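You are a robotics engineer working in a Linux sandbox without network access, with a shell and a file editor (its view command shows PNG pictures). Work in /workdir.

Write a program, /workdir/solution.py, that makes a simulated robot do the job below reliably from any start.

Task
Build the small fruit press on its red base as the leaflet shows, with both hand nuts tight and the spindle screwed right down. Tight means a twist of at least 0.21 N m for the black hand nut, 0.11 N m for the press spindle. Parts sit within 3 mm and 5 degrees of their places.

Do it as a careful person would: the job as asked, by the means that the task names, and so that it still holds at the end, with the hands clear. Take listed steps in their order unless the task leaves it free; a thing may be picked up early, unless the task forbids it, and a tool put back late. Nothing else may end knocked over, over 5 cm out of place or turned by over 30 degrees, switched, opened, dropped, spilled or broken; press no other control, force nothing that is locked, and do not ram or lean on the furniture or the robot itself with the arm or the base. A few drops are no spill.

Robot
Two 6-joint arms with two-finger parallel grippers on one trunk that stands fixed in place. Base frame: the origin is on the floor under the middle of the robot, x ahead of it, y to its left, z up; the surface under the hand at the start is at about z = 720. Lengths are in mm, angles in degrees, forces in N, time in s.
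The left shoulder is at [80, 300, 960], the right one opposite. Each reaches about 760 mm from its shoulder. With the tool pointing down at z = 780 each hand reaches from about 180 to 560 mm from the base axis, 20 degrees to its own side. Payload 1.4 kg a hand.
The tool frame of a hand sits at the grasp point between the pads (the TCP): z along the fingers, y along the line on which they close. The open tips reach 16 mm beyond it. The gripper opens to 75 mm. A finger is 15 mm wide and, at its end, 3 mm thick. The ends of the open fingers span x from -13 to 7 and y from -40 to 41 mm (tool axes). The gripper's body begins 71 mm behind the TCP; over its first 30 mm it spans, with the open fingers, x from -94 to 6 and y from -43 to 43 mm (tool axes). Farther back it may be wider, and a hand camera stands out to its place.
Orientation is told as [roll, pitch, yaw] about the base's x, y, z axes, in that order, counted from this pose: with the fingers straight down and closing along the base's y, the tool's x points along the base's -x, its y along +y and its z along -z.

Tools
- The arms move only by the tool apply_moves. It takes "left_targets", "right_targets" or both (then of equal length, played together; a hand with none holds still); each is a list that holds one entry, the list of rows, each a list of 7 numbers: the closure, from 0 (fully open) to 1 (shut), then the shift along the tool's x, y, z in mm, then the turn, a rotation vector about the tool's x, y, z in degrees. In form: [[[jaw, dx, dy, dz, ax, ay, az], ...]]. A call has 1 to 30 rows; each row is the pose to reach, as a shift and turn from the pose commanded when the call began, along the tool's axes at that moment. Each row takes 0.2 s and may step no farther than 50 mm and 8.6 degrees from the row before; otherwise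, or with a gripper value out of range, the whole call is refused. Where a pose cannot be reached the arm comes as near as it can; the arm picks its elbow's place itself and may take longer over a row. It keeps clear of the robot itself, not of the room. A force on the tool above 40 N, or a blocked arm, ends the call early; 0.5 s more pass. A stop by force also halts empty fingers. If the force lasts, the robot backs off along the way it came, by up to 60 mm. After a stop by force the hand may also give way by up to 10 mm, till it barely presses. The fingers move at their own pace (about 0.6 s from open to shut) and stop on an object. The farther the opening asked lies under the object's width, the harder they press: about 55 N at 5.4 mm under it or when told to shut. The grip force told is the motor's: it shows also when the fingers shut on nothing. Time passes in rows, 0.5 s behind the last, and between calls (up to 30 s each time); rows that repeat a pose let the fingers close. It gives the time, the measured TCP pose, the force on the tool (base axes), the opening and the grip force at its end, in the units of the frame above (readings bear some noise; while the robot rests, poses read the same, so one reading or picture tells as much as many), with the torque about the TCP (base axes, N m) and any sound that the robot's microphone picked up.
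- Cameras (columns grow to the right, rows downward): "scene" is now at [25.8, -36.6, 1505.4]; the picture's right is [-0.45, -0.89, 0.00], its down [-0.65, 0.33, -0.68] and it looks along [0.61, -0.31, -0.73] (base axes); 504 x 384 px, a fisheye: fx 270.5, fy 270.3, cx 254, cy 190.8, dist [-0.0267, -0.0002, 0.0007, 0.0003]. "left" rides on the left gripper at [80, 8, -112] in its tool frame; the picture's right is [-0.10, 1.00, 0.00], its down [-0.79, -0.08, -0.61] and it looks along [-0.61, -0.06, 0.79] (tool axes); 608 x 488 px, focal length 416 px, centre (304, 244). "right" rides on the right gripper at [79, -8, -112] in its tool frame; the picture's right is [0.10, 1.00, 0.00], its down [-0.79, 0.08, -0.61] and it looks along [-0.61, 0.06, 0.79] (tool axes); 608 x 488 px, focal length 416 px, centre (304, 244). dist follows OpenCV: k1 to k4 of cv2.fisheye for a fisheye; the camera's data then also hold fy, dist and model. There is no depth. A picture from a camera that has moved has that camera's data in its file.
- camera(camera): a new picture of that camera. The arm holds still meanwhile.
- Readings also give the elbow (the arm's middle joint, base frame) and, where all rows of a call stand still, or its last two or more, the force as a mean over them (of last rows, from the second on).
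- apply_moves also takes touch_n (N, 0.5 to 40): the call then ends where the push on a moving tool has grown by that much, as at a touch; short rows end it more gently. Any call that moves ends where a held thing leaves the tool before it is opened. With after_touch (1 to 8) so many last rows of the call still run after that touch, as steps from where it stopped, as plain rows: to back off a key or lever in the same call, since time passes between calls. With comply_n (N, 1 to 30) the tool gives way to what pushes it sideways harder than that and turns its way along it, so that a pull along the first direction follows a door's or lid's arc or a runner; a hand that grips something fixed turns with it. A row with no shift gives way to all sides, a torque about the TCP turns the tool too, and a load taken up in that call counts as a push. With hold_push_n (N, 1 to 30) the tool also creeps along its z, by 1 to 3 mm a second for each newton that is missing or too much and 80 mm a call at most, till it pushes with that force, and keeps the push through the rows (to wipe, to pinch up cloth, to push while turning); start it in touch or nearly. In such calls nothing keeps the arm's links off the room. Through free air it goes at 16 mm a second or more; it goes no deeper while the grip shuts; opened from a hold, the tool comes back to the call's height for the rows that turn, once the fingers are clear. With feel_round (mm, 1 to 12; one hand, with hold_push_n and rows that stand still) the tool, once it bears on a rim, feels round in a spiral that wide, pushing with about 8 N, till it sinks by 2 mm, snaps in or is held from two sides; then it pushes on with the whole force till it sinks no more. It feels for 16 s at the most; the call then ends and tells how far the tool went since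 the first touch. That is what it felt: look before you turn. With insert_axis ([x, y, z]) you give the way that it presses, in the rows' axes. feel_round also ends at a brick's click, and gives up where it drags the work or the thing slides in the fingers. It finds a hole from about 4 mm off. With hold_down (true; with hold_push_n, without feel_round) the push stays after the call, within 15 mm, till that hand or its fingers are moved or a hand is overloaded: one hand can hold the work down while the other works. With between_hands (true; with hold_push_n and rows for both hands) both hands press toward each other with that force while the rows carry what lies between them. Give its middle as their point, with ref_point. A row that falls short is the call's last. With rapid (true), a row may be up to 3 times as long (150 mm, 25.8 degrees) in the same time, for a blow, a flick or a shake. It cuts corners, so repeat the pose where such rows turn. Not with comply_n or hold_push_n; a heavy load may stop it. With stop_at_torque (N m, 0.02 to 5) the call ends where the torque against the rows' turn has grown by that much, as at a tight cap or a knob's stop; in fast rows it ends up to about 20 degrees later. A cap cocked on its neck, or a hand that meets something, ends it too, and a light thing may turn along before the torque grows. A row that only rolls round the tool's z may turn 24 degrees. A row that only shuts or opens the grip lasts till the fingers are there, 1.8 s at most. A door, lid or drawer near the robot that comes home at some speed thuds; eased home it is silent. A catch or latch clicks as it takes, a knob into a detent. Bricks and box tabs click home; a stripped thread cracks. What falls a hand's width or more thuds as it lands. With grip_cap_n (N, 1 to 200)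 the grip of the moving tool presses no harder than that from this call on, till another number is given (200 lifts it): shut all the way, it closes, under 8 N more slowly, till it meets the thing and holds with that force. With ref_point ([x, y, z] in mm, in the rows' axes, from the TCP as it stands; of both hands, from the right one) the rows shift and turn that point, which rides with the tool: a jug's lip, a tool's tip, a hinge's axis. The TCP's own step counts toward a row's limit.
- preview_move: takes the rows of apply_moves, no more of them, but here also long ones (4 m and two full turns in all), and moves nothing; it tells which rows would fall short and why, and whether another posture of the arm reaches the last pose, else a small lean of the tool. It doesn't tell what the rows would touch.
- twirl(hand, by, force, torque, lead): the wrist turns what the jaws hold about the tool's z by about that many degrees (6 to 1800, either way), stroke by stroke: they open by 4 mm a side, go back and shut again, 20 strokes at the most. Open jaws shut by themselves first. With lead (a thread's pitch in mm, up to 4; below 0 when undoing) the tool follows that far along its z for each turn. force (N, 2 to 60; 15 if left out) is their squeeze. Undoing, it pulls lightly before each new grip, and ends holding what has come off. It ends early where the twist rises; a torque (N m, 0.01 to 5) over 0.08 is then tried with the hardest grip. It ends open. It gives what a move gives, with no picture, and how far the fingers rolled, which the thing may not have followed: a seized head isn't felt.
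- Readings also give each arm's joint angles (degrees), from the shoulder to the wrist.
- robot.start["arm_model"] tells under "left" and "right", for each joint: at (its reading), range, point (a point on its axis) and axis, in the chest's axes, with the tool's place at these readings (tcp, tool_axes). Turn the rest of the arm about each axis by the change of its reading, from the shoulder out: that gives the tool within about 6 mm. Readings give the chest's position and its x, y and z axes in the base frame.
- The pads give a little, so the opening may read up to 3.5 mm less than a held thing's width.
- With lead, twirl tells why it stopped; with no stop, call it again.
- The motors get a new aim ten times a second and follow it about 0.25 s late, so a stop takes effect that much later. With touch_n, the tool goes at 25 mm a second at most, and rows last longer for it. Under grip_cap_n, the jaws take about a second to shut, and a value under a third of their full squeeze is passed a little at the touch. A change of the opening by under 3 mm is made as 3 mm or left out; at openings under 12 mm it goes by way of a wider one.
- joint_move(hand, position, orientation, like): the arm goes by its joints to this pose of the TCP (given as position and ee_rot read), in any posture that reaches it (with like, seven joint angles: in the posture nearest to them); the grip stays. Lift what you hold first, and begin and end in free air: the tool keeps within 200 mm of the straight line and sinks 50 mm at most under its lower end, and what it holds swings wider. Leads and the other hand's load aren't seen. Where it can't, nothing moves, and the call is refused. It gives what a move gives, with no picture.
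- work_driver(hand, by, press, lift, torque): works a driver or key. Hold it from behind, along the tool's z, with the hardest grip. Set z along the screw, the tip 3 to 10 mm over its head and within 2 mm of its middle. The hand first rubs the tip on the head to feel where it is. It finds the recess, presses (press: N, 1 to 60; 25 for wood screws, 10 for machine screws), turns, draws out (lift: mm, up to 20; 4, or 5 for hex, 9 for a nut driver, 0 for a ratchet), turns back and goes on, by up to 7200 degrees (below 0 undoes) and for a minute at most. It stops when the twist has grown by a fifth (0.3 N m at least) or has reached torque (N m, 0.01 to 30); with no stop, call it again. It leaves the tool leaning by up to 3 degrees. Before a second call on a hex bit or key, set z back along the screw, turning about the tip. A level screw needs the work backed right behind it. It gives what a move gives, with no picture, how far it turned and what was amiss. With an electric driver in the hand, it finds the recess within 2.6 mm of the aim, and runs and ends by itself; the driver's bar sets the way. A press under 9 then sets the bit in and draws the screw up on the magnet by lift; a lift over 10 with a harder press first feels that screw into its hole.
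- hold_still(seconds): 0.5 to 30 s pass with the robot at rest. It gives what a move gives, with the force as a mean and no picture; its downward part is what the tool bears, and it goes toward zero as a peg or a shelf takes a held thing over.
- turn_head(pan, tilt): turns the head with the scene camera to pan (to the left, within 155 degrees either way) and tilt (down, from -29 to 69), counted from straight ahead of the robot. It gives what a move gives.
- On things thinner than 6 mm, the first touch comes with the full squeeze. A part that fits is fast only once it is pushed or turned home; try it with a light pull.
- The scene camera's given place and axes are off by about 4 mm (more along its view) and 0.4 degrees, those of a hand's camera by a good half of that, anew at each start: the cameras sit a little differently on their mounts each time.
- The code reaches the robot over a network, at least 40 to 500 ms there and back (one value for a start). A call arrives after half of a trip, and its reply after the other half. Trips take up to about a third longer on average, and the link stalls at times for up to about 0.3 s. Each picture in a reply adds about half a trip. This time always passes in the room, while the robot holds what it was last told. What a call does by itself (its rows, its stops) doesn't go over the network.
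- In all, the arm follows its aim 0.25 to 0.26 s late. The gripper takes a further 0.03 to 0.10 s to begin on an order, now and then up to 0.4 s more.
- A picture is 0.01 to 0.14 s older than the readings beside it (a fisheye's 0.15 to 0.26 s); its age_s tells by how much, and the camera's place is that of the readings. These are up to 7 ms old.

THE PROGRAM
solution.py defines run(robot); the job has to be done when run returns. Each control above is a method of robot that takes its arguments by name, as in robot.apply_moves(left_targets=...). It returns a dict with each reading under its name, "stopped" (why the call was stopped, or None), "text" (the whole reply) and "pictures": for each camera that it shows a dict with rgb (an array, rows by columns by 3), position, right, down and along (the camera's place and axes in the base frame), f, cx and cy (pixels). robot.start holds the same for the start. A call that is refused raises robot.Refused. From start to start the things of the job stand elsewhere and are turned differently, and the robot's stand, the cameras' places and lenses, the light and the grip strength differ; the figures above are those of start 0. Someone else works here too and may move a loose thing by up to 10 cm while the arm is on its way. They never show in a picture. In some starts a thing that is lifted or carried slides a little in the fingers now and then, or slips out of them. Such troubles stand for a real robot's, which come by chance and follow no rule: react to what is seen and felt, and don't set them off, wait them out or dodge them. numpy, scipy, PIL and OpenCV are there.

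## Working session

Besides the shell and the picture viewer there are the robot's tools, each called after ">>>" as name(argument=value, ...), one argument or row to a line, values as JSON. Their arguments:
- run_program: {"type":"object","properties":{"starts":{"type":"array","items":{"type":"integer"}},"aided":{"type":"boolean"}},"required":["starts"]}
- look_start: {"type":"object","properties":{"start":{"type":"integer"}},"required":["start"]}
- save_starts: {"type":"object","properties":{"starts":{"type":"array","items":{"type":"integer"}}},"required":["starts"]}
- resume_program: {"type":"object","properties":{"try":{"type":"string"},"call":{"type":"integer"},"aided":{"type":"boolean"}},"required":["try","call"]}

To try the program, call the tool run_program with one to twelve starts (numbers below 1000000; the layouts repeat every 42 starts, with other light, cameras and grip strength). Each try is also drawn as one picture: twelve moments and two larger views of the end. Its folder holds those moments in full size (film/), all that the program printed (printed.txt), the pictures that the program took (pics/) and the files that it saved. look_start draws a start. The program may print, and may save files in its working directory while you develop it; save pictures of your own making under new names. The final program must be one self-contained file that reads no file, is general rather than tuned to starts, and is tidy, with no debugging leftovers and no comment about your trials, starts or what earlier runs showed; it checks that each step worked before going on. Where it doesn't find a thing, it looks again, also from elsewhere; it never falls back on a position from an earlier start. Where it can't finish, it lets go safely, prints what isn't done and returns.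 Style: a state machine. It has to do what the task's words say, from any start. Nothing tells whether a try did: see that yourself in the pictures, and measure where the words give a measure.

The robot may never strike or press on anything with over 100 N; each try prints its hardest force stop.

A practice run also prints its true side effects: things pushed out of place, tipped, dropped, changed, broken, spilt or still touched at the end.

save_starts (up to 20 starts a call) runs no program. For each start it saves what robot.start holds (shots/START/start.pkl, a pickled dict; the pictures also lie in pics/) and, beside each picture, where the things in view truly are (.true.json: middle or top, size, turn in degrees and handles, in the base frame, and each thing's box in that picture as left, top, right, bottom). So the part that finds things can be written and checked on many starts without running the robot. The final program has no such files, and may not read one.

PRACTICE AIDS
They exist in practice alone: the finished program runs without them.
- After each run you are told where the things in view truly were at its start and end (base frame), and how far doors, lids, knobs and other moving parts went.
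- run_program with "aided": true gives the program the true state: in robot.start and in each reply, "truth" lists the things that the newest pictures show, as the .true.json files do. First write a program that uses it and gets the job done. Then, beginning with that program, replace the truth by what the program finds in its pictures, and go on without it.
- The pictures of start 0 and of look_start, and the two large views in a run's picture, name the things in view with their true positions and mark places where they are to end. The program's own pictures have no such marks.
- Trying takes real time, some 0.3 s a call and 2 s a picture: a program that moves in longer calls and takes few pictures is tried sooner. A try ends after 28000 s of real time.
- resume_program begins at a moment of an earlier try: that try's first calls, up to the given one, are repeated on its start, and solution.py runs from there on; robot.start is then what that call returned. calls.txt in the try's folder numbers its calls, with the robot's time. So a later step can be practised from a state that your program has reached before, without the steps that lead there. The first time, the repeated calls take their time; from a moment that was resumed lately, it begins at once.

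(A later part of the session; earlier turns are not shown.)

```bash
cd /workdir && cat src/e_chain.py src/j_survey.py; cat dev/strip.py
```

```text
# ---------------------------------------------------------------- arm kinematics and calibration

LEVER = np.array([1, 1, 1, 200, 200, 200.0])


class Chain:
    """An arm's kinematics as its motors tell them. Works on stacks of joint vectors."""

    def __init__(self, start, side):
        model = start["arm_model"][side]
        chest = pose(start["chest position"], Rotation.from_matrix(np.transpose(start["chest axes"])).as_matrix())
        real = np.linalg.norm(model["axis"], axis=1) > 0.5
        self.rest = np.array(model["at"])[real]
        self.low, self.high = (np.array(model["range"])[real] + (1, -1)).T
        self.points = carry(chest, np.array(model["point"])[real])
        self.axes = unit(np.array(model["axis"])[real] @ chest[:3, :3].T)
        self.tool = chest @ pose(model["tcp"], Rotation.from_matrix(np.transpose(model["tool_axes"])).as_matrix())
        upper, lower = unit(np.diff(self.points[1:4], axis=0))
        self.straight = self.rest[2] - np.degrees(np.arccos(upper @ lower))

    def links(self, joints):
        """The tool's frames, and the joints' axes and points."""
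        angles = np.radians(np.atleast_2d(joints) - self.rest)[..., None, None]
        frame = np.tile(np.eye(4), (len(angles), 1, 1))
        axes, points = [], []
        for i, (axis, point) in enumerate(zip(self.axes, self.points)):
            axes.append(frame[:, :3, :3] @ axis)
            points.append(frame[:, :3, :3] @ point + frame[:, :3, 3])
            spin = np.zeros((4, 4))
            spin[:3, :3] = np.cross(np.eye(3), axis)
            spin[:3, 3] = np.cross(point, axis)
            frame = frame @ (np.eye(4) + np.sin(angles[:, i]) * spin + (1 - np.cos(angles[:, i])) * (spin @ spin))
        return frame @ self.tool, np.stack(axes, 1), np.stack(points, 1)

    def forward(self, joints):
        frames = self.links(joints)[0]
        return frames if np.ndim(joints) > 1 else frames[0]

    def solve(self, frames, seed):
        """The joints nearest to the seed for each frame, and by how much they miss it."""
        goals = np.reshape(frames, (-1, 4, 4))
        joints = np.array(np.broadcast_to(seed, (len(goals), 6)), float)
        miss = np.full(len(goals), np.inf)
        for _ in range(30):
            busy = np.flatnonzero(miss > 0.01)
            if not len(busy):
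                break
            tool, axes, points = self.links(joints[busy])
            turn = Rotation.from_matrix(goals[busy, :3, :3] @ tool[:, :3, :3].transpose(0, 2, 1)).as_rotvec()
            error = np.hstack([goals[busy, :3, 3] - tool[:, :3, 3], turn]) * LEVER
            miss[busy] = np.linalg.norm(error, axis=1)
            rates = np.concatenate([np.cross(axes, tool[:, None, :3, 3] - points), axes], 2) * LEVER
            step = np.linalg.solve(rates @ rates.transpose(0, 2, 1) + 25 * np.eye(6), rates @ error[..., None])
            step = np.degrees(step[..., 0])
            step /= np.maximum(np.abs(step).max(1, keepdims=True) / 25, 1)
            joints[busy] = np.clip(joints[busy] + step, self.low, self.high)
        return (joints, miss) if np.ndim(frames) > 2 else (joints[0], miss[0])

    def slack(self, joints):
        """How many degrees the tightest joint has left; at the elbow, 1.5 mm left to stretch count as one."""
        stretch = 0.013 * np.maximum(joints[..., 2] - self.straight, 0) ** 2
        return np.minimum(np.minimum(joints - self.low, self.high - joints).min(-1), stretch) - 3

    def weight(self, joints):
        """The rough torque of the arm's own weight on each joint."""
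        tool, axes, points = self.links(joints)
        hand = tool[:, :3, 3] + tool[:, :3, :3] @ (-40, 0, -100)
        masses = [(1.4, (points[:, 1] + points[:, 2]) / 2), (1.0, (points[:, 2] + points[:, 3]) / 2),
                  (0.45, points[:, 4]), (0.4, points[:, 5]), (0.75, hand)]
        torque = np.zeros((len(tool), 6))
        for link, (mass, place) in enumerate(masses, 2):
            levers = np.cross(place[:, None] - points[:, :link], -Z)
            torque[:, :link] += 0.00981 * mass * (axes[:, :link] * levers).sum(2)
        return torque


class Calibration:
    """Where the hand and its camera truly are, learnt from pictures of the press's base.

    Parameters: joint offsets, joint scale errors, sag under weight, the arm's footing, the hand's seat.
    """

    SIGMA = np.r_[1.5, 1.5, 1.5, 3, 3, 3, [0.3] * 6, 0.01, 0.08, 0.2, 0.3, 0.2, 0.01, 8, 8, 5, 0.8, 0.8, 0.5,
                  1, 1, 1, 0.2, 0.2, 0.2]
    SCATTER = np.array([0.4, 0.4, 0.4, 0.07, 0.07, 0.07])

    def __init__(self, chain, mount):
        self.chain, self.mount = chain, mount
        self.x = np.zeros(len(self.SIGMA))
        self.covariance = np.diag(self.SIGMA ** 2)
        self.sightings = []

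    def bends(self, joints, x):
        sag = self.chain.weight(joints) - (0, 8.5, 5.6, 0.5, 0, 0)
        return x[:6] + x[6:12] * np.radians(joints - self.chain.rest) + x[12:18] * sag

    def footing(self, x):
        return pose(self.chain.points[0]) @ twist(x[18:24]) @ pose(-self.chain.points[0])

    def true(self, joints, x=None):
        """The tool's true frames for joints as they are read."""
        x = self.x if x is None else x
        frames = self.footing(x) @ self.chain.forward(joints + self.bends(np.atleast_2d(joints), x)) @ twist(x[24:])
        return frames if np.ndim(joints) > 1 else frames[0]

    def joints(self, frames, seed):
        """The joints to be read when the tool truly is at these frames, and the misses."""
        goals = inv(self.footing(self.x)) @ np.reshape(frames, (-1, 4, 4)) @ inv(twist(self.x[24:]))
        bent, miss = self.chain.solve(goals, seed)
        joints = bent - self.bends(bent - self.bends(bent, self.x), self.x)
        return (joints, miss) if np.ndim(frames) > 2 else (joints[0], miss[0])

    def misses(self, joints, cameras, x):
        off = np.linalg.inv(cameras) @ self.true(joints, x) @ self.mount
        return np.hstack([off[:, :3, 3], Rotation.from_matrix(off[:, :3, :3]).as_rotvec(degrees=True)])

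    def doubt(self, joints):
        """For each joint vector, the standard deviations of the camera's pose, as a twist in its own frame."""
        joints = np.atleast_2d(joints)
        cameras = self.true(joints) @ self.mount
        slopes = np.stack([self.misses(joints, cameras, x) for x in self.x + 0.01 * np.eye(len(self.x))], 2) / 0.01
        return np.sqrt((slopes @ self.covariance * slopes).sum(2) + self.SCATTER ** 2)

    def learn(self, joints, camera, covariance):
        """Adds a measured camera pose and fits the parameters anew."""
        weight = np.linalg.cholesky(np.linalg.inv(covariance + np.diag(self.SCATTER ** 2))).T
        self.sightings.append((joints, camera, weight))
        joints, cameras, weights = (np.array(column) for column in zip(*self.sightings))

        def weighed(x):
            return (weights @ self.misses(joints, cameras, x)[..., None])[..., 0]

        for turn in range(3):
            here = weighed(self.x)
            trust = np.repeat(1 / np.sqrt(1 + (turn > 0) * (here ** 2).sum(1) / 16), 6)
            slopes = np.array([weighed(x) - here for x in self.x + 0.01 * np.eye(len(self.x))]) / 0.01
            slopes = slopes.reshape(len(self.x), -1) * trust
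            self.covariance = np.linalg.inv(slopes @ slopes.T + np.diag(self.SIGMA ** -2))
            self.x = self.x - self.covariance @ (slopes @ (trust * here.ravel()) + self.x / self.SIGMA ** 2)


class Friction:
    """How far each joint's command must lead the joint: a droop, and a drag in the way it moves."""

    def __init__(self):
        self.state = np.c_[np.zeros(6), (0.28, 0.3, 0.15, 0.2, 0.3, 0.2)]
        self.covariance = np.tile(np.diag([0.3, 0.1]) ** 2, (6, 1, 1))

    def bounded(self, lead):
        droop, drag = self.state.T
        return np.clip(lead, droop - drag, droop + drag)

    def lead(self, lead, step):
        """The lead that a step of the joints calls for, given the lead before it."""
        droop, drag = self.state.T
        return lead + (droop + drag * np.sign(step) - lead) * np.minimum(np.abs(step) / 0.12, 1)

    def learn(self, lead, step):
        """Takes in the lead seen after a move through free air that ended with this step."""
        self.covariance += np.diag([0.07, 0.015]) ** 2
        for joint in np.flatnonzero(np.abs(step) > 0.15):
            slope = np.array([1, np.sign(step[joint])])
            spread = self.covariance[joint] @ slope
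            gain = spread / (slope @ spread + 0.13 ** 2)
            self.state[joint] += gain * np.clip(lead[joint] - slope @ self.state[joint], -1.2, 1.2)
            self.covariance[joint] -= np.outer(gain, spread)
        self.state[:, 1] = np.clip(self.state[:, 1], 0.05, 0.8)


# ---------------------------------------------------------------- finding the parts on the table

BOARD = 6.0
LOOKOUT = np.array([-5500.0, 0, 8300])
WAYS = np.vstack([compass(np.arange(0, 180, 22.5)), unit(compass(np.arange(0, 360, 45.0)) + Z), Z])
SURVEY_SPOTS = {"left": ((-130, 110), (70, 180), (100, 290), (-40, 300), (-160, 270)),
                "right": ((-130, -90), (70, -150), (-80, -310), (90, -310))}
TABLE_AREA = np.array([(-265, -480), (270, 420)])
PRESS_AREA = np.array([(-120, -140), (120, 140)])


def dark(r, g, b):
    return (g < 0.7) | (g < 1.1) & (r < 1.4 * b)


def red(r, g, b):
    return r > 1.6 * g


def yellow(r, g, b):
    return (b < 0.6 * g) & (g > 0.45) & (r < 2 * g)


def wooden(r, g, b):
    return (g > 0.3) & (r < 2.4 * g) & (r > 1.25 * b)


def standing(height, yaw_step):
    return [upright(0, 0, height, yaw) for yaw in range(-90, 90, yaw_step)]


# For each part: its paint, the heights at which it may stand (the likeliest first), and by what step its turn is sought.
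APPEARANCE = {"crossbar": (red, [0], 2), "hoop": (dark, [0], 180), "plunger": (wooden, [0], 180),
              "nut": (dark, [BOARD, 0], 180), "spindle": (dark, [BOARD], 5), "cap": (yellow, [BOARD, 0], 180),
              "stave": (wooden, [0, 26], 10)}
# For each part: the step and the range of its long axis's lean, and how many turns about that axis to try.
TUMBLES = {"crossbar": (5, 55, 90, 6), "hoop": (6, 0, 72, 1), "plunger": (8, 4, 116, 1), "nut": (18, 0, 180, 1),
           "spindle": (14, 14, 154, 9), "cap": (18, 0, 180, 1), "stave": (9, 9, 90, 6)}


def tumbles(name):
    """The frames of a part that lies or leans in any way, with its middle over the origin and its lowest edge at 0."""
    step, lowest, highest, spins = TUMBLES[name]
    shape, frames = KINDS[name].shape, []
    lengthwise = rot(-90 * Y) if name == "crossbar" else np.eye(3)
    for lean in np.arange(lowest, highest + 1, step):
        yaws = np.linspace(0, 360, int(360 * abs(np.sin(np.radians(lean))) / step) + 1, endpoint=False)
        for yaw, spin in itertools.product(yaws, np.arange(spins) * 180 / spins):
            rotation = rot(yaw * Z) @ rot(lean * Y) @ rot(spin * Z) @ lengthwise
            x, y, _ = rotation @ shape.middle
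            frames.append(pose((-x, -y, -(shape.points @ rotation[2]).min()), rotation))
    return frames


def flipped(shape, frame):
    return turned(frame, 180 * frame[:3, 0], carry(frame, shape.middle))


def find_base(view):
    """The base's frame from a view of the head's camera, or None."""
    back = inv(view.told)
    fit = Fit(view, [make_base()], lambda x: [back @ upright(470 + x[0], x[1], TABLE, x[2])], [150, 150, 15])
    fit.search(30, [(x, y, yaw) for x in (-70, 70) for y in (-140, 0, 140) for yaw in range(-15, 16, 5)])
    fit.refine((1.5, 0.8, 0.6))
    LOG('find_base', fit.x, fit.found, fit.share)
    return view.told @ fit.scene(fit.x)[0] if fit.found[0] > 150 and fit.share[0] > 0.5 else None


class Shot:
    """A hand camera's view from a known place; hand is the screen that the gripper makes in it.

    Its maps have half the picture's size. They tell where the gripper leaves it free, how high known things
    stand in it, and, from 0 to 255, how much it shows a paint or an edge that runs in one of the WAYS.
    """

    def __init__(self, view, eye, hand):
        self.view, self.eye, self.hand = view, eye, hand
        self.free = np.float32(self.heights(hand[0], eye @ hand[1]) == 0)
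        self.known = np.zeros(self.free.shape, np.float32)
        self.level = np.median(view.rgb[::2, ::2, 1][self.free > 0])
        self.evidence, rays = {}, self.rays(1)
        for cue in (dark, red, yellow, wooden, *range(len(WAYS))):
            if callable(cue):
                found = np.float32(cue(*np.moveaxis(view.rgb / self.level, 2, 0)))
            else:
                x, y, z = np.float32(WAYS[cue] @ eye[:3, :3])
                run = unit(np.stack([x, y]) - rays * z)
                found = view.edges(run[..., 1:], -run[..., :1])
            found = cv2.GaussianBlur(cv2.dilate(found, np.ones((3, 3))), (0, 0), 0.9)
            self.evidence[cue] = np.uint8(255 * cv2.resize(found, self.free.shape[::-1], interpolation=cv2.INTER_AREA))
        view.maps.clear()

    def rays(self, step):
        """The slopes of the rays through every so many pixels."""
        pixels = np.meshgrid(np.arange(0, self.view.width, step), np.arange(0, self.view.height, step))
        return np.float32((np.stack(pixels, -1) + (step - 1) / 2 - self.view.centre) / self.view.focal)

    def heights(self, shape, frame):
        """A map of how high over the floor the rays meet a shape at this frame; 0 where they don't."""
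        rays = self.rays(4)
        far = carry(self.eye, 900 * np.c_[rays.reshape(-1, 2), np.ones(rays.size // 2)])
        shares = shape.cover(carry(inv(frame), far), (inv(frame) @ self.eye)[:3, 3], 2.5)
        heights = (shares > 0) * (far[:, 2] + shares * (self.eye[2, 3] - far[:, 2]))
        return np.float32(heights).reshape(rays.shape[:2]).repeat(2, 0).repeat(2, 1)

    def screens(self, things):
        return [self.hand] + [(thing.shape, inv(self.eye) @ thing.frame, 1.5) for thing in things]

    def rectify(self, picture, corner, cell, size):
        """A map as it falls on a level grid with its first cell at this corner."""
        (fx, fy), (cx, cy), back = self.view.focal / 2, self.view.centre / 2 - 0.25, inv(self.eye)
        mapping = [[fx, 0, cx], [0, fy, cy], [0, 0, 1]] @ np.c_[cell * back[:3, 1], cell * back[:3, 0], carry(back, corner)]
        return cv2.warpPerspective(picture, mapping, size[::-1], flags=cv2.INTER_LINEAR | cv2.WARP_INVERSE_MAP)


def shoot(arm, spot, yaw, distance=390):
    """Looks at a spot on the table from well above, if it can with the hand turned by about yaw."""
    arm.travel(arm.lookout(spot, yaw, 5, distance))
    view = arm.look()
    arm.sight_base(view)
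    SHOT(arm)
    return Shot(view, arm.eye, arm.screens()[0])


class Lattice:
    """What the shots show at the cells of a box over the table.

    Known things blot out what lies behind them; in a flat box, also what lies before them.
    """

    RIM = 135

    def __init__(self, shots, origin, area, cell, height=0):
        self.shots, self.cell, self.rim = shots, cell, int(self.RIM / cell)
        self.corner = origin + (*area[0], 0)
        self.size = (int(height / cell) + 1, *((area[1] - area[0]) / cell).astype(int).tolist())
        self.volumes = {}

    def layer(self, cue, level):
        """For each cell at this level, how well the shots that see it agree on the cue."""
        corner = self.corner + self.cell * np.array([-self.rim, -self.rim, level])
        grid = corner, self.cell, tuple(count + 2 * self.rim for count in self.size[1:])
        total, weight = 0.0, 0.3
        for shot in self.shots:
            free = shot.free * (shot.known < (corner[2] + 4 if self.size[0] > 1 else TABLE))
            total, weight = total + shot.rectify(free * shot.evidence[cue], *grid), weight + shot.rectify(free, *grid)
        return total / weight

    def support(self, points, cues):
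        """For each cell, the mean evidence for the cues at these points about it."""
        (levels, rows, columns), total = self.size, np.zeros(self.size, np.uint16)
        for (i, j, k), cue in zip((np.round(points / self.cell).astype(int) + (self.rim, self.rim, 0)).tolist(), cues):
            if cue not in self.volumes:
                self.volumes[cue] = np.zeros((levels + 2 * self.rim, rows + 2 * self.rim, columns + 2 * self.rim), np.uint8), set()
            volume, filled = self.volumes[cue]
            for level in set(range(k, k + levels)) - filled:
                volume[level] = self.layer(cue, level)
                filled.add(level)
            total += volume[k:k + levels, i:i + rows, j:j + columns]
        return total * np.float32(1 / 255 / len(points))

    def scores(self, shape, paint, rest):
        eye = carry(inv(rest), LOOKOUT)
        points, sides = shape.seen_from(eye)
        seen = np.flatnonzero(shape.cover(points, eye) == 0)
        seen = seen[np.linspace(0, len(seen) - 1, min(len(seen), 45 if self.size[0] > 1 else 250)).astype(int)]
        ways = np.abs(shape.tangents[seen] @ rest[:3, :3].T @ WAYS.T).argmax(1).tolist()
        edge, inner = (np.maximum(carry(rest, at[seen]), (-np.inf, -np.inf, 0)) for at in (points, points + 2 * sides))
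        return self.support(edge, ways) * (0.3 + self.support(inner[::3], itertools.repeat(paint)))

    def candidates(self, shape, paint, rests):
        """The shape's frames where it fits better than all round, from the likeliest on."""
        best, choice = np.zeros(self.size, np.float32), np.zeros(self.size, int)
        for index, rest in enumerate(rests):
            scores = self.scores(shape, paint, rest)
            choice[scores > best] = index
            np.maximum(best, scores, out=best)
        peaks = np.argwhere((best > 0) & (best == maximum_filter(best, (3, *[int(22.5 / self.cell)] * 2))))
        for k, i, j in sorted(peaks, key=lambda at: -best[tuple(at)]):
            yield pose(self.corner + self.cell * np.array([i, j, k])) @ rests[choice[k, i, j]]


class JointFit(Fit):
    """Fits the whole pose of one shape to several shots at once."""

    def __init__(self, shots, shape, frame, sigma, things):
        self.shots, self.things = shots, things
        self.place = lambda x: frame @ pose(shape.middle) @ twist(x) @ pose(-shape.middle)
        backs = np.array([inv(shot.eye) for shot in shots])
        super().__init__(None, [shape] * len(shots), lambda x: backs @ self.place(x), sigma)

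    def traces(self):
        return [Trace(shot.view, shape, frame, shot.screens(self.things))
                for shot, shape, frame in zip(self.shots, self.shapes, self.scene(self.x))]


def nudged(frame, x):
    return shifted(turned(frame, x[3] * Z, frame[:3, 3]), x[:3])


def overlap(shape, frame, thing):
    skin, cores = (thing.shape.distance(carry(inv(thing.frame) @ frame, points)) < -2
                   for points in (shape.points[::2], [middle for _, middle, _ in shape.solids]))
    return skin.mean() > 0.08 or cores.mean() > 0.3


class Match:
    """A shape's frame, and how many of its visible samples lay on edges."""

    def __init__(self, frame, found, expected):
        self.frame = frame
        self.merit = found - 1.5 * (expected - found)
        self.share = found / (expected + 12)


class Survey:
    """Seeks the parts in several shots at once. Once the work has begun, they may also have fallen over."""

    def __init__(self, room, shots, begun):
        self.room, self.shots, self.begun, self.origin = room, shots, begun, room.base.frame[:3, 3]

    def mask(self, thing):
        for shot in self.shots:
            shot.known = np.maximum(shot.known, shot.heights(thing.shape, thing.frame))

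    def add(self, thing):
        self.room.add(thing)
        self.mask(thing)

    def vacant(self, shape, frame):
        return not any(overlap(shape, frame, thing) for thing in self.room.things)

    def borne(self, shape, frame):
        """Tells if a shape at this frame has something to rest on."""
        points = carry(frame, shape.points)
        gaps = [thing.shape.distance(carry(inv(thing.frame), points - 4 * Z)).min() for thing in self.room.things]
        return points[:, 2].min() < TABLE + BOARD + 6 or min(gaps) < 5

    def candidates(self, shape, paint, rests, count, area=TABLE_AREA, cell=2.5, height=0):
        """The likeliest frames of the shape, leaving out the places of the things that are known."""
        frames = Lattice(self.shots, self.origin, area, cell, height).candidates(shape, paint, rests)
        return list(itertools.islice((f for f in frames if self.vacant(shape, f) and self.borne(shape, f)), count))

    def examine(self, shape, paint, frame, others=()):
        """Fits the shape in each shot, near this frame."""
        found, expected, painted, moves = 0, 0, 0, np.zeros(4)
        for shot in self.shots:
            back, screens = inv(shot.eye), shot.screens([*self.room.things, *others])
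            fit = Fit(shot.view, [shape], lambda x: [back @ nudged(frame, x)], [2.5, 2.5, 1.5, 1.5], screens)
            trace = fit.traces()[0]
            if len(trace.points) >= 10:
                fit.refine((2.5, 1.2, 0.7))
                found, expected, moves = found + fit.found[0], expected + fit.expected[0], moves + fit.found[0] * fit.x
                inner = trace.pixels + (2.5 + trace.offsets(fit.scene(fit.x)[0]))[:, None] * trace.normals
                painted += fit.expected[0] * paint(*(shot.view.colours(inner) / shot.level).T).mean()
        LOG('   exam', frame[:3, 3], yaw_of(frame), found, expected, found / (expected + 12), painted / max(expected, 1))
        return Match(nudged(frame, moves / max(found, 1)), found * min(painted / max(0.8 * expected, 1), 1), expected)

    def find_racks(self, former):
        """Finds the two racks, likeliest at their former frames, and the staves that stand in them."""
        full, rack, stave = make_full_rack(), make_rack(), KINDS["stave"].shape
        rated = []
        for rank, frame in enumerate(former + self.candidates(full, wooden, standing(0, 3), 7)):
            frame = self.examine(full, wooden, frame).frame
            frame[2, 3] = TABLE
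            parts = [Thing("rack", rack, frame)] + [Thing("stave", stave, frame @ slot) for slot in SLOTS]
            matches = [self.examine(part.shape, wooden, part.frame, set(parts) - {part}) for part in parts]
            present = [0] + [index for index in range(1, 6) if matches[index].share > 0.64]
            merit = sum(matches[index].merit for index in present) + 200 * (rank < len(former))
            rated.append((merit, [parts[index] for index in present]))
            LOG('  rack', frame[:3, 3], rated[-1][0], present)
        for merit, parts in sorted(rated, key=lambda pair: -pair[0]):
            if len(self.room.named("rack")) < 2 and merit > 0 and self.vacant(full, parts[0].frame):
                for part in parts:
                    self.add(part)

    def fallen_matches(self, name, paint):
        """Seeks a part that lies or leans anyhow, on the table or on the press."""
        kind, rests, matches = KINDS[name], tumbles(name), []
        shape, sigma = kind.shape, [4, 4, 4, 6, 6, 0.01 if kind.turns == ROUND else 10]
        for area, height in ((TABLE_AREA, 28), (PRESS_AREA, 200)):
            for frame in self.candidates(shape, paint, rests, 8, area, 4, height):
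                centre = carry(frame, shape.middle)
                shots = [shot for shot in self.shots if shot.view.within(shot.view.project(carry(inv(shot.eye), centre)), -30)]
                for start in (frame, flipped(shape, frame)):
                    fit = JointFit(shots, shape, start, sigma, self.room.things).refine((5, 3, 2, 1.2))
                    matches.append(self.examine(shape, paint, fit.place(fit.x)))
        return [match for match in matches if match.share > 0.72 and match.merit > 110]

    def find(self, name, count, lost):
        """Seeks so many parts standing; also fallen, if one was lost or they don't all stand."""
        shape, (paint, heights, step), enough = KINDS[name].shape, APPEARANCE[name], 0.76 if name == "stave" else 0.64
        LOG('  find', name)
        matches = [self.examine(shape, paint, frame) for height in heights
                   for frame in self.candidates(shape, paint, standing(height, step), count + 3)]
        if lost == name or self.begun and sum(match.share > enough for match in matches) < count:
            matches += self.fallen_matches(name, paint)
        for match in sorted(matches, key=lambda match: 12 * (abs(match.frame[2, 3] - TABLE - heights[0]) > 3) - match.merit):
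            if count and match.share > enough and self.vacant(shape, match.frame):
                self.add(Thing(name, shape, match.frame))
                count -= 1

    def take_stock(self, wanted, lost):
        """Replaces the room's loose things by those that the shots show. Tells which wanted parts are missing."""
        room = self.room
        racks, holders = room.named("rack"), room.named("holder")
        room.things[:] = [thing for thing in room.things if thing.built]
        for shot in self.shots:
            shot.known[:] = 0
        for thing in room.things:
            self.mask(thing)
        if "stave" in wanted:
            self.find_racks([rack.frame for rack in racks])
        else:
            for rack in racks:
                self.add(rack)
        missing = []
        for name in APPEARANCE:
            if wanted.count(name) > len(room.loose(name)):
                self.find(name, wanted.count(name) - len(room.loose(name)), lost)
            missing += [name] * (wanted.count(name) - len(room.loose(name)))
        room.things += [Thing("holder", make_holder(), spindle.frame) for spindle in room.loose("spindle")
                        if not spindle.fallen] or holders
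        return missing


# builds the final solution (no debug calls) into the given path
import ast,glob,re,sys
text=''.join(open(f).read() for f in sorted(glob.glob('/workdir/src/*.py')))
out=[l for l in text.split('\n') if not re.match(r'\s*(LOG|SHOW|SAVE|SHOT|STOCK)\(',l)]
text='\n'.join(out).rstrip('\n')+'''


def run(robot):
    job = Job(robot)
    job.run(job.find_base)
'''
assert not re.search(r'LOG|SHOW|SAVE|SHOT\(|STOCK',text)
tree=ast.parse(text)
open(sys.argv[1],'w').write(text)
# crude check for unused locals and unused top-level names
names=[n.id for n in ast.walk(tree) if isinstance(n,ast.Name) and isinstance(n.ctx,ast.Load)]+[n.attr for n in ast.walk(tree) if isinstance(n,ast.Attribute) and isinstance(n.ctx,ast.Load)]
for n in ast.walk(tree):
    if isinstance(n,(ast.FunctionDef,ast.ClassDef)) and n.name not in names and not n.name.startswith('__'): print('unused def',n.name)
    if isinstance(n,ast.FunctionDef):
        st={m.id for m in ast.walk(n) if isinstance(m,ast.Name) and isinstance(m.ctx,ast.Store)}|{a.arg for a in n.args.args}
        ld={m.id for m in ast.walk(n) if isinstance(m,ast.Name) and isinstance(m.ctx,ast.Load)}
        if st-ld-{'_','self'}: print('unused local',n.name,st-ld-{'_','self'})
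for n in tree.body:
    if isinstance(n,ast.Assign):
        for m in ast.walk(n.targets[0]):
            if isinstance(m,ast.Name) and m.id not in names: print('unused const',m.id)
st={n.attr for n in ast.walk(tree) if isinstance(n,ast.Attribute) and isinstance(n.ctx,ast.Store)}
print('unused attrs',st-set(names),'lines',text.count('\n'),'longest',max(map(len,text.split('\n'))))
```

```bash
cd /workdir
python3 - <<'EOF'
p='/workdir/src/a_geom.py'; s=open(p).read()
if not s.startswith('"""'):
    s='''"""Builds the small fruit press: staves, hoop, plunger, cap, crossbar, two hand nuts and the spindle.

Each arm first learns from pictures of the press's base where its hand truly is. The parts are found by
fitting their edges to the hand cameras' pictures, lined up by sight and eased home by feel.
The class Job at the end is the state machine.
"""
'''+s
    open(p,'w').write(s)
EOF
python3 dev/strip.py /workdir/solution.py; python3 -m py_compile solution.py && tail -30 solution.py; awk 'length>130' solution.py | wc -l; cp solution.py dev/clean_040.py
```

```text
unused local red {'b'}
unused attrs set() lines 2621 longest 139
            hand.withdraw()
        self.room.clutter = CLUTTER
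        return self.survey

    def give_up(self):
        """Puts down what is held, clears the hands away and tells what is left undone."""
        for arm in self.arms:
            for action in (self.unload, Arm.park):
                try:
                    action(arm)
                except (Trouble, self.robot.Refused) as trouble:
                    self.troubles.append(str(trouble))
        print("Not done:", ", ".join(step.name for step in self.steps) or "the whole press")
        print("Last troubles:", "; ".join(self.troubles[-3:]))

    def unload(self, arm):
        if arm.load and self.plan.seat is None:
            put_back(arm)
        elif arm.load:
            set_down(arm, resting_place(arm))

    def finish(self):
        for arm in self.arms:
            arm.park()
        print("The press is built.")


def run(robot):
    job = Job(robot)
    job.run(job.find_base)
4
```

>>> run_program(
  starts=[56,57,58,59,60,61,63,65],
)

```text
start 56: the program ran to its end; ended at 2221 s after 1222 calls; force stops 0; side effects: none; picture: runs/040_start56/film.png
truly, at the start (base frame, mm): brass thrust cap middle [477.0, 225.0, 733.0], turned -90.0 degrees; oak stave middle [360.0, 137.0, 778.0], turned -7.0 degrees; oak stave middle [403.0, 132.0, 778.0], turned -7.0 degrees; iron hoop middle [377.0, -370.0, 730.0], turned -93.0 degrees; oak stave middle [446.0, 126.0, 778.0], turned -7.0 degrees; oak stave middle [488.0, 121.0, 778.0], turned -7.0 degrees; wooden plunger middle [586.0, -376.0, 789.0], turned -75.0 degrees; oak stave middle [494.0, -246.0, 778.0], turned -1.0 degrees; oak stave middle [537.0, -247.0, 778.0], turned -1.0 degrees; oak stave middle [531.0, 115.0, 778.0], turned -7.0 degrees; oak stave middle [580.0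, -248.0, 778.0], turned -1.0 degrees; oak stave middle [623.0, -249.0, 778.0], turned -1.0 degrees; oak stave middle [451.0, -246.0, 778.0], turned -1.0 degrees; red crossbar middle [323.0, -82.0, 729.0], turned -94.0 degrees; black hand nut middle [537.0, 213.0, 736.0], turned -90.0 degrees; black hand nut middle [595.0, 237.0, 736.0], turned -90.0 degrees
truly, at the end (base frame, mm): oak stave middle [423.0, -20.0, 796.0], turned -36.0 degrees; iron hoop middle [476.0, -57.0, 838.0], turned -63.0 degrees; oak stave middle [423.0, -96.0, 796.0], turned 36.0 degrees; wooden plunger middle [474.0, -57.0, 815.0], turned -44.0 degrees; oak stave middle [411.0, -58.0, 796.0], turned 0.0 degrees; oak stave middle [527.0, -96.0, 796.0], turned -36.0 degrees; oak stave middle [495.0, -119.0, 796.0], turned -72.0 degrees; oak stave middle [527.0, -20.0, 796.0], turned 36.0 degrees; red crossbar middle [475.0, -59.0, 904.0], turned -90.0 degrees; black hand nut middle [475.0, 47.0, 923.0], turned -148.0 degrees; black hand nut middle [475.0, -163.0, 923.0], turned -159.0 degrees; press spindle middle [475.0, -59.0, 928.0], turned -95.0 degrees; stem thermometer middle [398.0, -614.0, 762.0], turned -90.0 degrees; yellow heater middle [388.0, -532.0, 742.0], turned -90.0 degrees; incubator parts board middle [388.0, -602.0, 743.0], turned -90.0 degrees; blue filler stopper middle [356.0, -682.0, 736.0], turned -90.0 degrees
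The press is built.

start 57: the program ran to its end; ended at 2159 s after 939 calls; force stops 0; side effects: none; picture: runs/040_start57/film.png
truly, at the start (base frame, mm): brass thrust cap middle [457.0, 253.0, 733.0], turned -91.0 degrees; oak stave middle [393.0, 145.0, 778.0], turned -4.0 degrees; oak stave middle [436.0, 142.0, 778.0], turned -4.0 degrees; iron hoop middle [431.0, -365.0, 730.0], turned -92.0 degrees; oak stave middle [479.0, 139.0, 778.0], turned -4.0 degrees; oak stave middle [522.0, 136.0, 778.0], turned -4.0 degrees; wooden plunger middle [612.0, -360.0, 789.0], turned -92.0 degrees; oak stave middle [408.0, -227.0, 778.0], turned -4.0 degrees; oak stave middle [451.0, -231.0, 778.0], turned -4.0 degrees; oak stave middle [565.0, 134.0, 778.0], turned -4.0 degrees; oak stave middle [494.0, -234.0, 778.0], turned -4.0 degrees; oak stave middle [537.0, -237.0, 778.0], turned -4.0 degrees; oak stave middle [365.0, -224.0, 778.0], turned -4.0 degrees; red crossbar middle [302.0, 25.0, 729.0], turned -90.0 degrees; black hand nut middle [517.0, 241.0, 736.0], turned -91.0 degrees; black hand nut middle [575.0, 264.0, 736.0], turned -91.0 degrees
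truly, at the end (base frame, mm): oak stave middle [527.0, -95.0, 796.0], turned -36.0 degrees; iron hoop middle [476.0, -58.0, 838.0], turned -59.0 degrees; oak stave middle [423.0, -96.0, 796.0], turned 36.0 degrees; oak stave middle [423.0, -21.0, 796.0], turned -36.0 degrees; wooden plunger middle [475.0, -58.0, 815.0], turned -50.0 degrees; oak stave middle [527.0, -21.0, 796.0], turned 36.0 degrees; oak stave middle [411.0, -58.0, 796.0], turned 0.0 degrees; oak stave middle [494.0, -119.0, 796.0], turned -72.0 degrees; red crossbar middle [475.0, -58.0, 904.0], turned -90.0 degrees; black hand nut middle [475.0, 47.0, 923.0], turned -92.0 degrees; black hand nut middle [475.0, -163.0, 923.0], turned -135.0 degrees; press spindle middle [475.0, -58.0, 928.0], turned -95.0 degrees; stem thermometer middle [398.0, -614.0, 762.0], turned -90.0 degrees; yellow heater middle [388.0, -532.0, 742.0], turned -90.0 degrees; incubator parts board middle [388.0, -602.0, 743.0], turned -90.0 degrees; blue filler stopper middle [356.0, -682.0, 736.0], turned -90.0 degrees
The press is built.

start 58: the program ran to its end; ended at 1714 s after 890 calls; force stops 0; side effects: none; picture: runs/040_start58/film.png
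truly, at the start (base frame, mm): brass thrust cap middle [307.0, 232.0, 733.0], turned -94.0 degrees; oak stave middle [379.0, 109.0, 778.0], turned 0.0 degrees; oak stave middle [422.0, 109.0, 778.0], turned 0.0 degrees; iron hoop middle [431.0, -370.0, 730.0], turned -85.0 degrees; oak stave middle [465.0, 108.0, 778.0], turned 0.0 degrees; oak stave middle [508.0, 108.0, 778.0], turned 0.0 degrees; wooden plunger middle [589.0, -393.0, 789.0], turned -84.0 degrees; oak stave middle [369.0, -231.0, 778.0], turned -1.0 degrees; oak stave middle [412.0, -231.0, 778.0], turned -1.0 degrees; oak stave middle [551.0, 108.0, 778.0], turned 0.0 degrees; oak stave middle [455.0, -232.0, 778.0], turned -1.0 degrees; oak stave middle [498.0, -233.0, 778.0], turned -1.0 degrees; oak stave middle [326.0, -230.0, 778.0], turned -1.0 degrees; red crossbar middle [309.0, -42.0, 729.0], turned -96.0 degrees; black hand nut middle [366.0, 217.0, 736.0], turned -94.0 degrees; black hand nut middle [425.0, 237.0, 736.0], turned -94.0 degrees
truly, at the end (base frame, mm): oak stave middle [423.0, -21.0, 796.0], turned -36.0 degrees; oak stave middle [527.0, -96.0, 796.0], turned -36.0 degrees; iron hoop middle [476.0, -58.0, 838.0], turned -42.0 degrees; oak stave middle [423.0, -96.0, 796.0], turned 36.0 degrees; wooden plunger middle [475.0, -58.0, 815.0], turned -41.0 degrees; oak stave middle [526.0, -20.0, 796.0], turned 36.0 degrees; oak stave middle [411.0, -58.0, 796.0], turned 0.0 degrees; oak stave middle [495.0, -119.0, 796.0], turned -72.0 degrees; red crossbar middle [475.0, -59.0, 904.0], turned -90.0 degrees; black hand nut middle [475.0, 47.0, 923.0], turned -79.0 degrees; black hand nut middle [475.0, -163.0, 923.0], turned -26.0 degrees; press spindle middle [475.0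, -59.0, 928.0], turned -96.0 degrees; stem thermometer middle [398.0, -614.0, 762.0], turned -90.0 degrees; yellow heater middle [388.0, -532.0, 742.0], turned -90.0 degrees; incubator parts board middle [388.0, -602.0, 743.0], turned -90.0 degrees; blue filler stopper middle [356.0, -682.0, 736.0], turned -90.0 degrees
The press is built.

start 59: the program ran to its end; ended at 1761 s after 890 calls; force stops 0; side effects: none; picture: runs/040_start59/film.png
truly, at the start (base frame, mm): brass thrust cap middle [365.0, 250.0, 733.0], turned -94.0 degrees; oak stave middle [360.0, 141.0, 778.0], turned -2.0 degrees; oak stave middle [403.0, 140.0, 778.0], turned -2.0 degrees; iron hoop middle [360.0, -369.0, 730.0], turned -90.0 degrees; oak stave middle [446.0, 139.0, 778.0], turned -2.0 degrees; oak stave middle [489.0, 138.0, 778.0], turned -2.0 degrees; wooden plunger middle [609.0, -380.0, 789.0], turned -120.0 degrees; oak stave middle [355.0, -231.0, 778.0], turned 0.0 degrees; oak stave middle [398.0, -230.0, 778.0], turned 0.0 degrees; oak stave middle [532.0, 136.0, 778.0], turned -2.0 degrees; oak stave middle [441.0, -230.0, 778.0], turned 0.0 degrees; oak stave middle [484.0, -230.0, 778.0], turned 0.0 degrees; oak stave middle [312.0, -231.0, 778.0], turned 0.0 degrees; red crossbar middle [307.0, -35.0, 729.0], turned -96.0 degrees; black hand nut middle [424.0, 234.0, 736.0], turned -94.0 degrees; black hand nut middle [483.0, 254.0, 736.0], turned -94.0 degrees
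truly, at the end (base frame, mm): oak stave middle [527.0, -21.0, 796.0], turned 36.0 degrees; iron hoop middle [474.0, -57.0, 838.0], turned -47.0 degrees; oak stave middle [424.0, -96.0, 796.0], turned 36.0 degrees; oak stave middle [411.0, -58.0, 796.0], turned 0.0 degrees; wooden plunger middle [475.0, -58.0, 815.0], turned -77.0 degrees; oak stave middle [423.0, -21.0, 796.0], turned -36.0 degrees; oak stave middle [527.0, -96.0, 796.0], turned -36.0 degrees; oak stave middle [494.0, -119.0, 796.0], turned -73.0 degrees; red crossbar middle [474.0, -59.0, 904.0], turned -90.0 degrees; black hand nut middle [475.0, 47.0, 923.0], turned -100.0 degrees; black hand nut middle [475.0, -163.0, 923.0], turned -157.0 degrees; press spindle middle [474.0, -59.0, 928.0], turned -95.0 degrees; stem thermometer middle [398.0, -614.0, 762.0], turned -90.0 degrees; yellow heater middle [388.0, -532.0, 742.0], turned -90.0 degrees; incubator parts board middle [388.0, -602.0, 743.0], turned -90.0 degrees; blue filler stopper middle [356.0, -682.0, 736.0], turned -90.0 degrees
The press is built.

start 60: the program ran to its end; ended at 1785 s after 879 calls; force stops 0; side effects: none; picture: runs/040_start60/film.png
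truly, at the start (base frame, mm): brass thrust cap middle [424.0, 255.0, 733.0], turned -92.0 degrees; oak stave middle [325.0, 127.0, 778.0], turned -2.0 degrees; oak stave middle [368.0, 125.0, 778.0], turned -2.0 degrees; iron hoop middle [372.0, -382.0, 730.0], turned -101.0 degrees; oak stave middle [411.0, 123.0, 778.0], turned -2.0 degrees; oak stave middle [454.0, 121.0, 778.0], turned -2.0 degrees; wooden plunger middle [571.0, -388.0, 789.0], turned -108.0 degrees; oak stave middle [394.0, -243.0, 778.0], turned 5.0 degrees; oak stave middle [437.0, -239.0, 778.0], turned 5.0 degrees; oak stave middle [497.0, 119.0, 778.0], turned -2.0 degrees; oak stave middle [480.0, -235.0, 778.0], turned 5.0 degrees; oak stave middle [522.0, -231.0, 778.0], turned 5.0 degrees; oak stave middle [351.0, -246.0, 778.0], turned 5.0 degrees; red crossbar middle [310.0, -47.0, 729.0], turned -91.0 degrees; black hand nut middle [483.0, 241.0, 736.0], turned -92.0 degrees; black hand nut middle [542.0, 262.0, 736.0], turned -92.0 degrees
truly, at the end (base frame, mm): oak stave middle [424.0, -21.0, 796.0], turned -36.0 degrees; oak stave middle [527.0, -20.0, 796.0], turned 36.0 degrees; iron hoop middle [475.0, -59.0, 838.0], turned -57.0 degrees; oak stave middle [422.0, -96.0, 796.0], turned 35.0 degrees; wooden plunger middle [475.0, -58.0, 815.0], turned -78.0 degrees; oak stave middle [527.0, -95.0, 796.0], turned -36.0 degrees; oak stave middle [495.0, -119.0, 796.0], turned 108.0 degrees; oak stave middle [411.0, -58.0, 796.0], turned 0.0 degrees; red crossbar middle [475.0, -59.0, 904.0], turned -90.0 degrees; black hand nut middle [475.0, 47.0, 923.0], turned -91.0 degrees; black hand nut middle [475.0, -163.0, 923.0], turned -141.0 degrees; press spindle middle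 [475.0, -59.0, 928.0], turned -97.0 degrees; stem thermometer middle [398.0, -614.0, 762.0], turned -90.0 degrees; yellow heater middle [388.0, -532.0, 742.0], turned -90.0 degrees; incubator parts board middle [388.0, -602.0, 743.0], turned -90.0 degrees; blue filler stopper middle [356.0, -682.0, 736.0], turned -90.0 degrees
The press is built.

start 61: the program ran to its end; ended at 2014 s after 976 calls; force stops 0; side effects: none; picture: runs/040_start61/film.png
truly, at the start (base frame, mm): brass thrust cap middle [373.0, 248.0, 733.0], turned -101.0 degrees; oak stave middle [393.0, 118.0, 778.0], turned -1.0 degrees; oak stave middle [436.0, 118.0, 778.0], turned -1.0 degrees; iron hoop middle [400.0, -377.0, 730.0], turned -82.0 degrees; oak stave middle [479.0, 117.0, 778.0], turned -1.0 degrees; oak stave middle [522.0, 117.0, 778.0], turned -1.0 degrees; wooden plunger middle [574.0, -364.0, 789.0], turned -68.0 degrees; oak stave middle [446.0, -242.0, 778.0], turned -1.0 degrees; oak stave middle [489.0, -243.0, 778.0], turned -1.0 degrees; oak stave middle [565.0, 116.0, 778.0], turned -1.0 degrees; oak stave middle [532.0, -244.0, 778.0], turned -1.0 degrees; oak stave middle [575.0, -244.0, 778.0], turned -1.0 degrees; oak stave middle [403.0, -242.0, 778.0], turned -1.0 degrees; red crossbar middle [324.0, -50.0, 729.0], turned -98.0 degrees; black hand nut middle [430.0, 225.0, 736.0], turned -101.0 degrees; black hand nut middle [491.0, 238.0, 736.0], turned -101.0 degrees
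truly, at the end (base frame, mm): oak stave middle [527.0, -96.0, 796.0], turned -36.0 degrees; iron hoop middle [480.0, -58.0, 838.0], turned -44.0 degrees; oak stave middle [425.0, -95.0, 796.0], turned 36.0 degrees; oak stave middle [424.0, -21.0, 796.0], turned -36.0 degrees; wooden plunger middle [474.0, -58.0, 815.0], turned -23.0 degrees; oak stave middle [527.0, -21.0, 796.0], turned 36.0 degrees; oak stave middle [412.0, -58.0, 796.0], turned 0.0 degrees; oak stave middle [495.0, -119.0, 796.0], turned -73.0 degrees; red crossbar middle [474.0, -58.0, 904.0], turned -90.0 degrees; black hand nut middle [475.0, 47.0, 923.0], turned -155.0 degrees; black hand nut middle [475.0, -163.0, 923.0], turned -162.0 degrees; press spindle middle [474.0, -58.0, 928.0], turned -101.0 degrees; stem thermometer middle [398.0, -614.0, 762.0], turned -90.0 degrees; yellow heater middle [388.0, -532.0, 742.0], turned -90.0 degrees; incubator parts board middle [388.0, -602.0, 743.0], turned -90.0 degrees; blue filler stopper middle [356.0, -682.0, 736.0], turned -90.0 degrees
The press is built.

start 63: the program ran to its end; ended at 1964 s after 867 calls; force stops 0; side effects: none; picture: runs/040_start63/film.png
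truly, at the start (base frame, mm): brass thrust cap middle [415.0, 259.0, 733.0], turned -92.0 degrees; oak stave middle [351.0, 128.0, 778.0], turned 7.0 degrees; oak stave middle [393.0, 133.0, 778.0], turned 7.0 degrees; iron hoop middle [437.0, -371.0, 730.0], turned -90.0 degrees; oak stave middle [436.0, 138.0, 778.0], turned 7.0 degrees; oak stave middle [479.0, 143.0, 778.0], turned 7.0 degrees; wooden plunger middle [595.0, -349.0, 789.0], turned -90.0 degrees; oak stave middle [422.0, -231.0, 778.0], turned -3.0 degrees; oak stave middle [465.0, -233.0, 778.0], turned -3.0 degrees; oak stave middle [521.0, 148.0, 778.0], turned 7.0 degrees; oak stave middle [508.0, -236.0, 778.0], turned -3.0 degrees; oak stave middle [551.0, -238.0, 778.0], turned -3.0 degrees; oak stave middle [380.0, -228.0, 778.0], turned -3.0 degrees; red crossbar middle [304.0, -157.0, 729.0], turned -94.0 degrees; black hand nut middle [475.0, 245.0, 736.0], turned -92.0 degrees; black hand nut middle [533.0, 267.0, 736.0], turned -92.0 degrees
truly, at the end (base frame, mm): oak stave middle [424.0, -21.0, 796.0], turned -36.0 degrees; oak stave middle [527.0, -95.0, 796.0], turned -36.0 degrees; iron hoop middle [476.0, -58.0, 838.0], turned -47.0 degrees; oak stave middle [423.0, -96.0, 796.0], turned 36.0 degrees; wooden plunger middle [475.0, -58.0, 815.0], turned -48.0 degrees; oak stave middle [527.0, -21.0, 796.0], turned 36.0 degrees; oak stave middle [411.0, -58.0, 796.0], turned 0.0 degrees; oak stave middle [495.0, -119.0, 796.0], turned -72.0 degrees; red crossbar middle [475.0, -59.0, 904.0], turned -90.0 degrees; black hand nut middle [475.0, 47.0, 923.0], turned -97.0 degrees; black hand nut middle [475.0, -163.0, 923.0], turned -167.0 degrees; press spindle middle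 [475.0, -59.0, 928.0], turned -92.0 degrees; stem thermometer middle [398.0, -614.0, 762.0], turned -90.0 degrees; yellow heater middle [388.0, -532.0, 742.0], turned -90.0 degrees; incubator parts board middle [388.0, -602.0, 743.0], turned -90.0 degrees; blue filler stopper middle [356.0, -682.0, 736.0], turned -90.0 degrees
The press is built.

start 65: the program ran to its end; ended at 1893 s after 894 calls; force stops 0; side effects: none; picture: runs/040_start65/film.png
truly, at the start (base frame, mm): brass thrust cap middle [371.0, 239.0, 733.0], turned -89.0 degrees; oak stave middle [401.0, 127.0, 778.0], turned -3.0 degrees; oak stave middle [444.0, 125.0, 778.0], turned -3.0 degrees; iron hoop middle [380.0, -396.0, 730.0], turned -88.0 degrees; oak stave middle [486.0, 122.0, 778.0], turned -3.0 degrees; oak stave middle [529.0, 120.0, 778.0], turned -3.0 degrees; oak stave middle [439.0, -233.0, 778.0], turned 3.0 degrees; oak stave middle [482.0, -230.0, 778.0], turned 3.0 degrees; oak stave middle [572.0, 118.0, 778.0], turned -3.0 degrees; oak stave middle [525.0, -227.0, 778.0], turned 3.0 degrees; oak stave middle [568.0, -225.0, 778.0], turned 3.0 degrees; oak stave middle [396.0, -235.0, 778.0], turned 3.0 degrees; red crossbar middle [320.0, -131.0, 729.0], turned -86.0 degrees; black hand nut middle [431.0, 227.0, 736.0], turned -89.0 degrees; black hand nut middle [488.0, 252.0, 736.0], turned -89.0 degrees; press spindle middle [560.0, 241.0, 763.0], turned -89.0 degrees
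truly, at the end (base frame, mm): oak stave middle [527.0, -96.0, 796.0], turned -36.0 degrees; iron hoop middle [476.0, -58.0, 838.0], turned -44.0 degrees; oak stave middle [423.0, -96.0, 796.0], turned 36.0 degrees; oak stave middle [423.0, -21.0, 796.0], turned -36.0 degrees; wooden plunger middle [474.0, -57.0, 815.0], turned -68.0 degrees; oak stave middle [527.0, -21.0, 796.0], turned 36.0 degrees; oak stave middle [411.0, -58.0, 796.0], turned 0.0 degrees; oak stave middle [495.0, -119.0, 796.0], turned -72.0 degrees; red crossbar middle [475.0, -59.0, 904.0], turned -90.0 degrees; black hand nut middle [475.0, 47.0, 923.0], turned -89.0 degrees; black hand nut middle [475.0, -163.0, 923.0], turned -127.0 degrees; press spindle middle [475.0, -59.0, 928.0], turned -91.0 degrees; stem thermometer middle [398.0, -614.0, 762.0], turned -90.0 degrees; yellow heater middle [388.0, -532.0, 742.0], turned -90.0 degrees; incubator parts board middle [388.0, -602.0, 743.0], turned -90.0 degrees; blue filler stopper middle [356.0, -682.0, 736.0], turned -90.0 degrees
The press is built.
```

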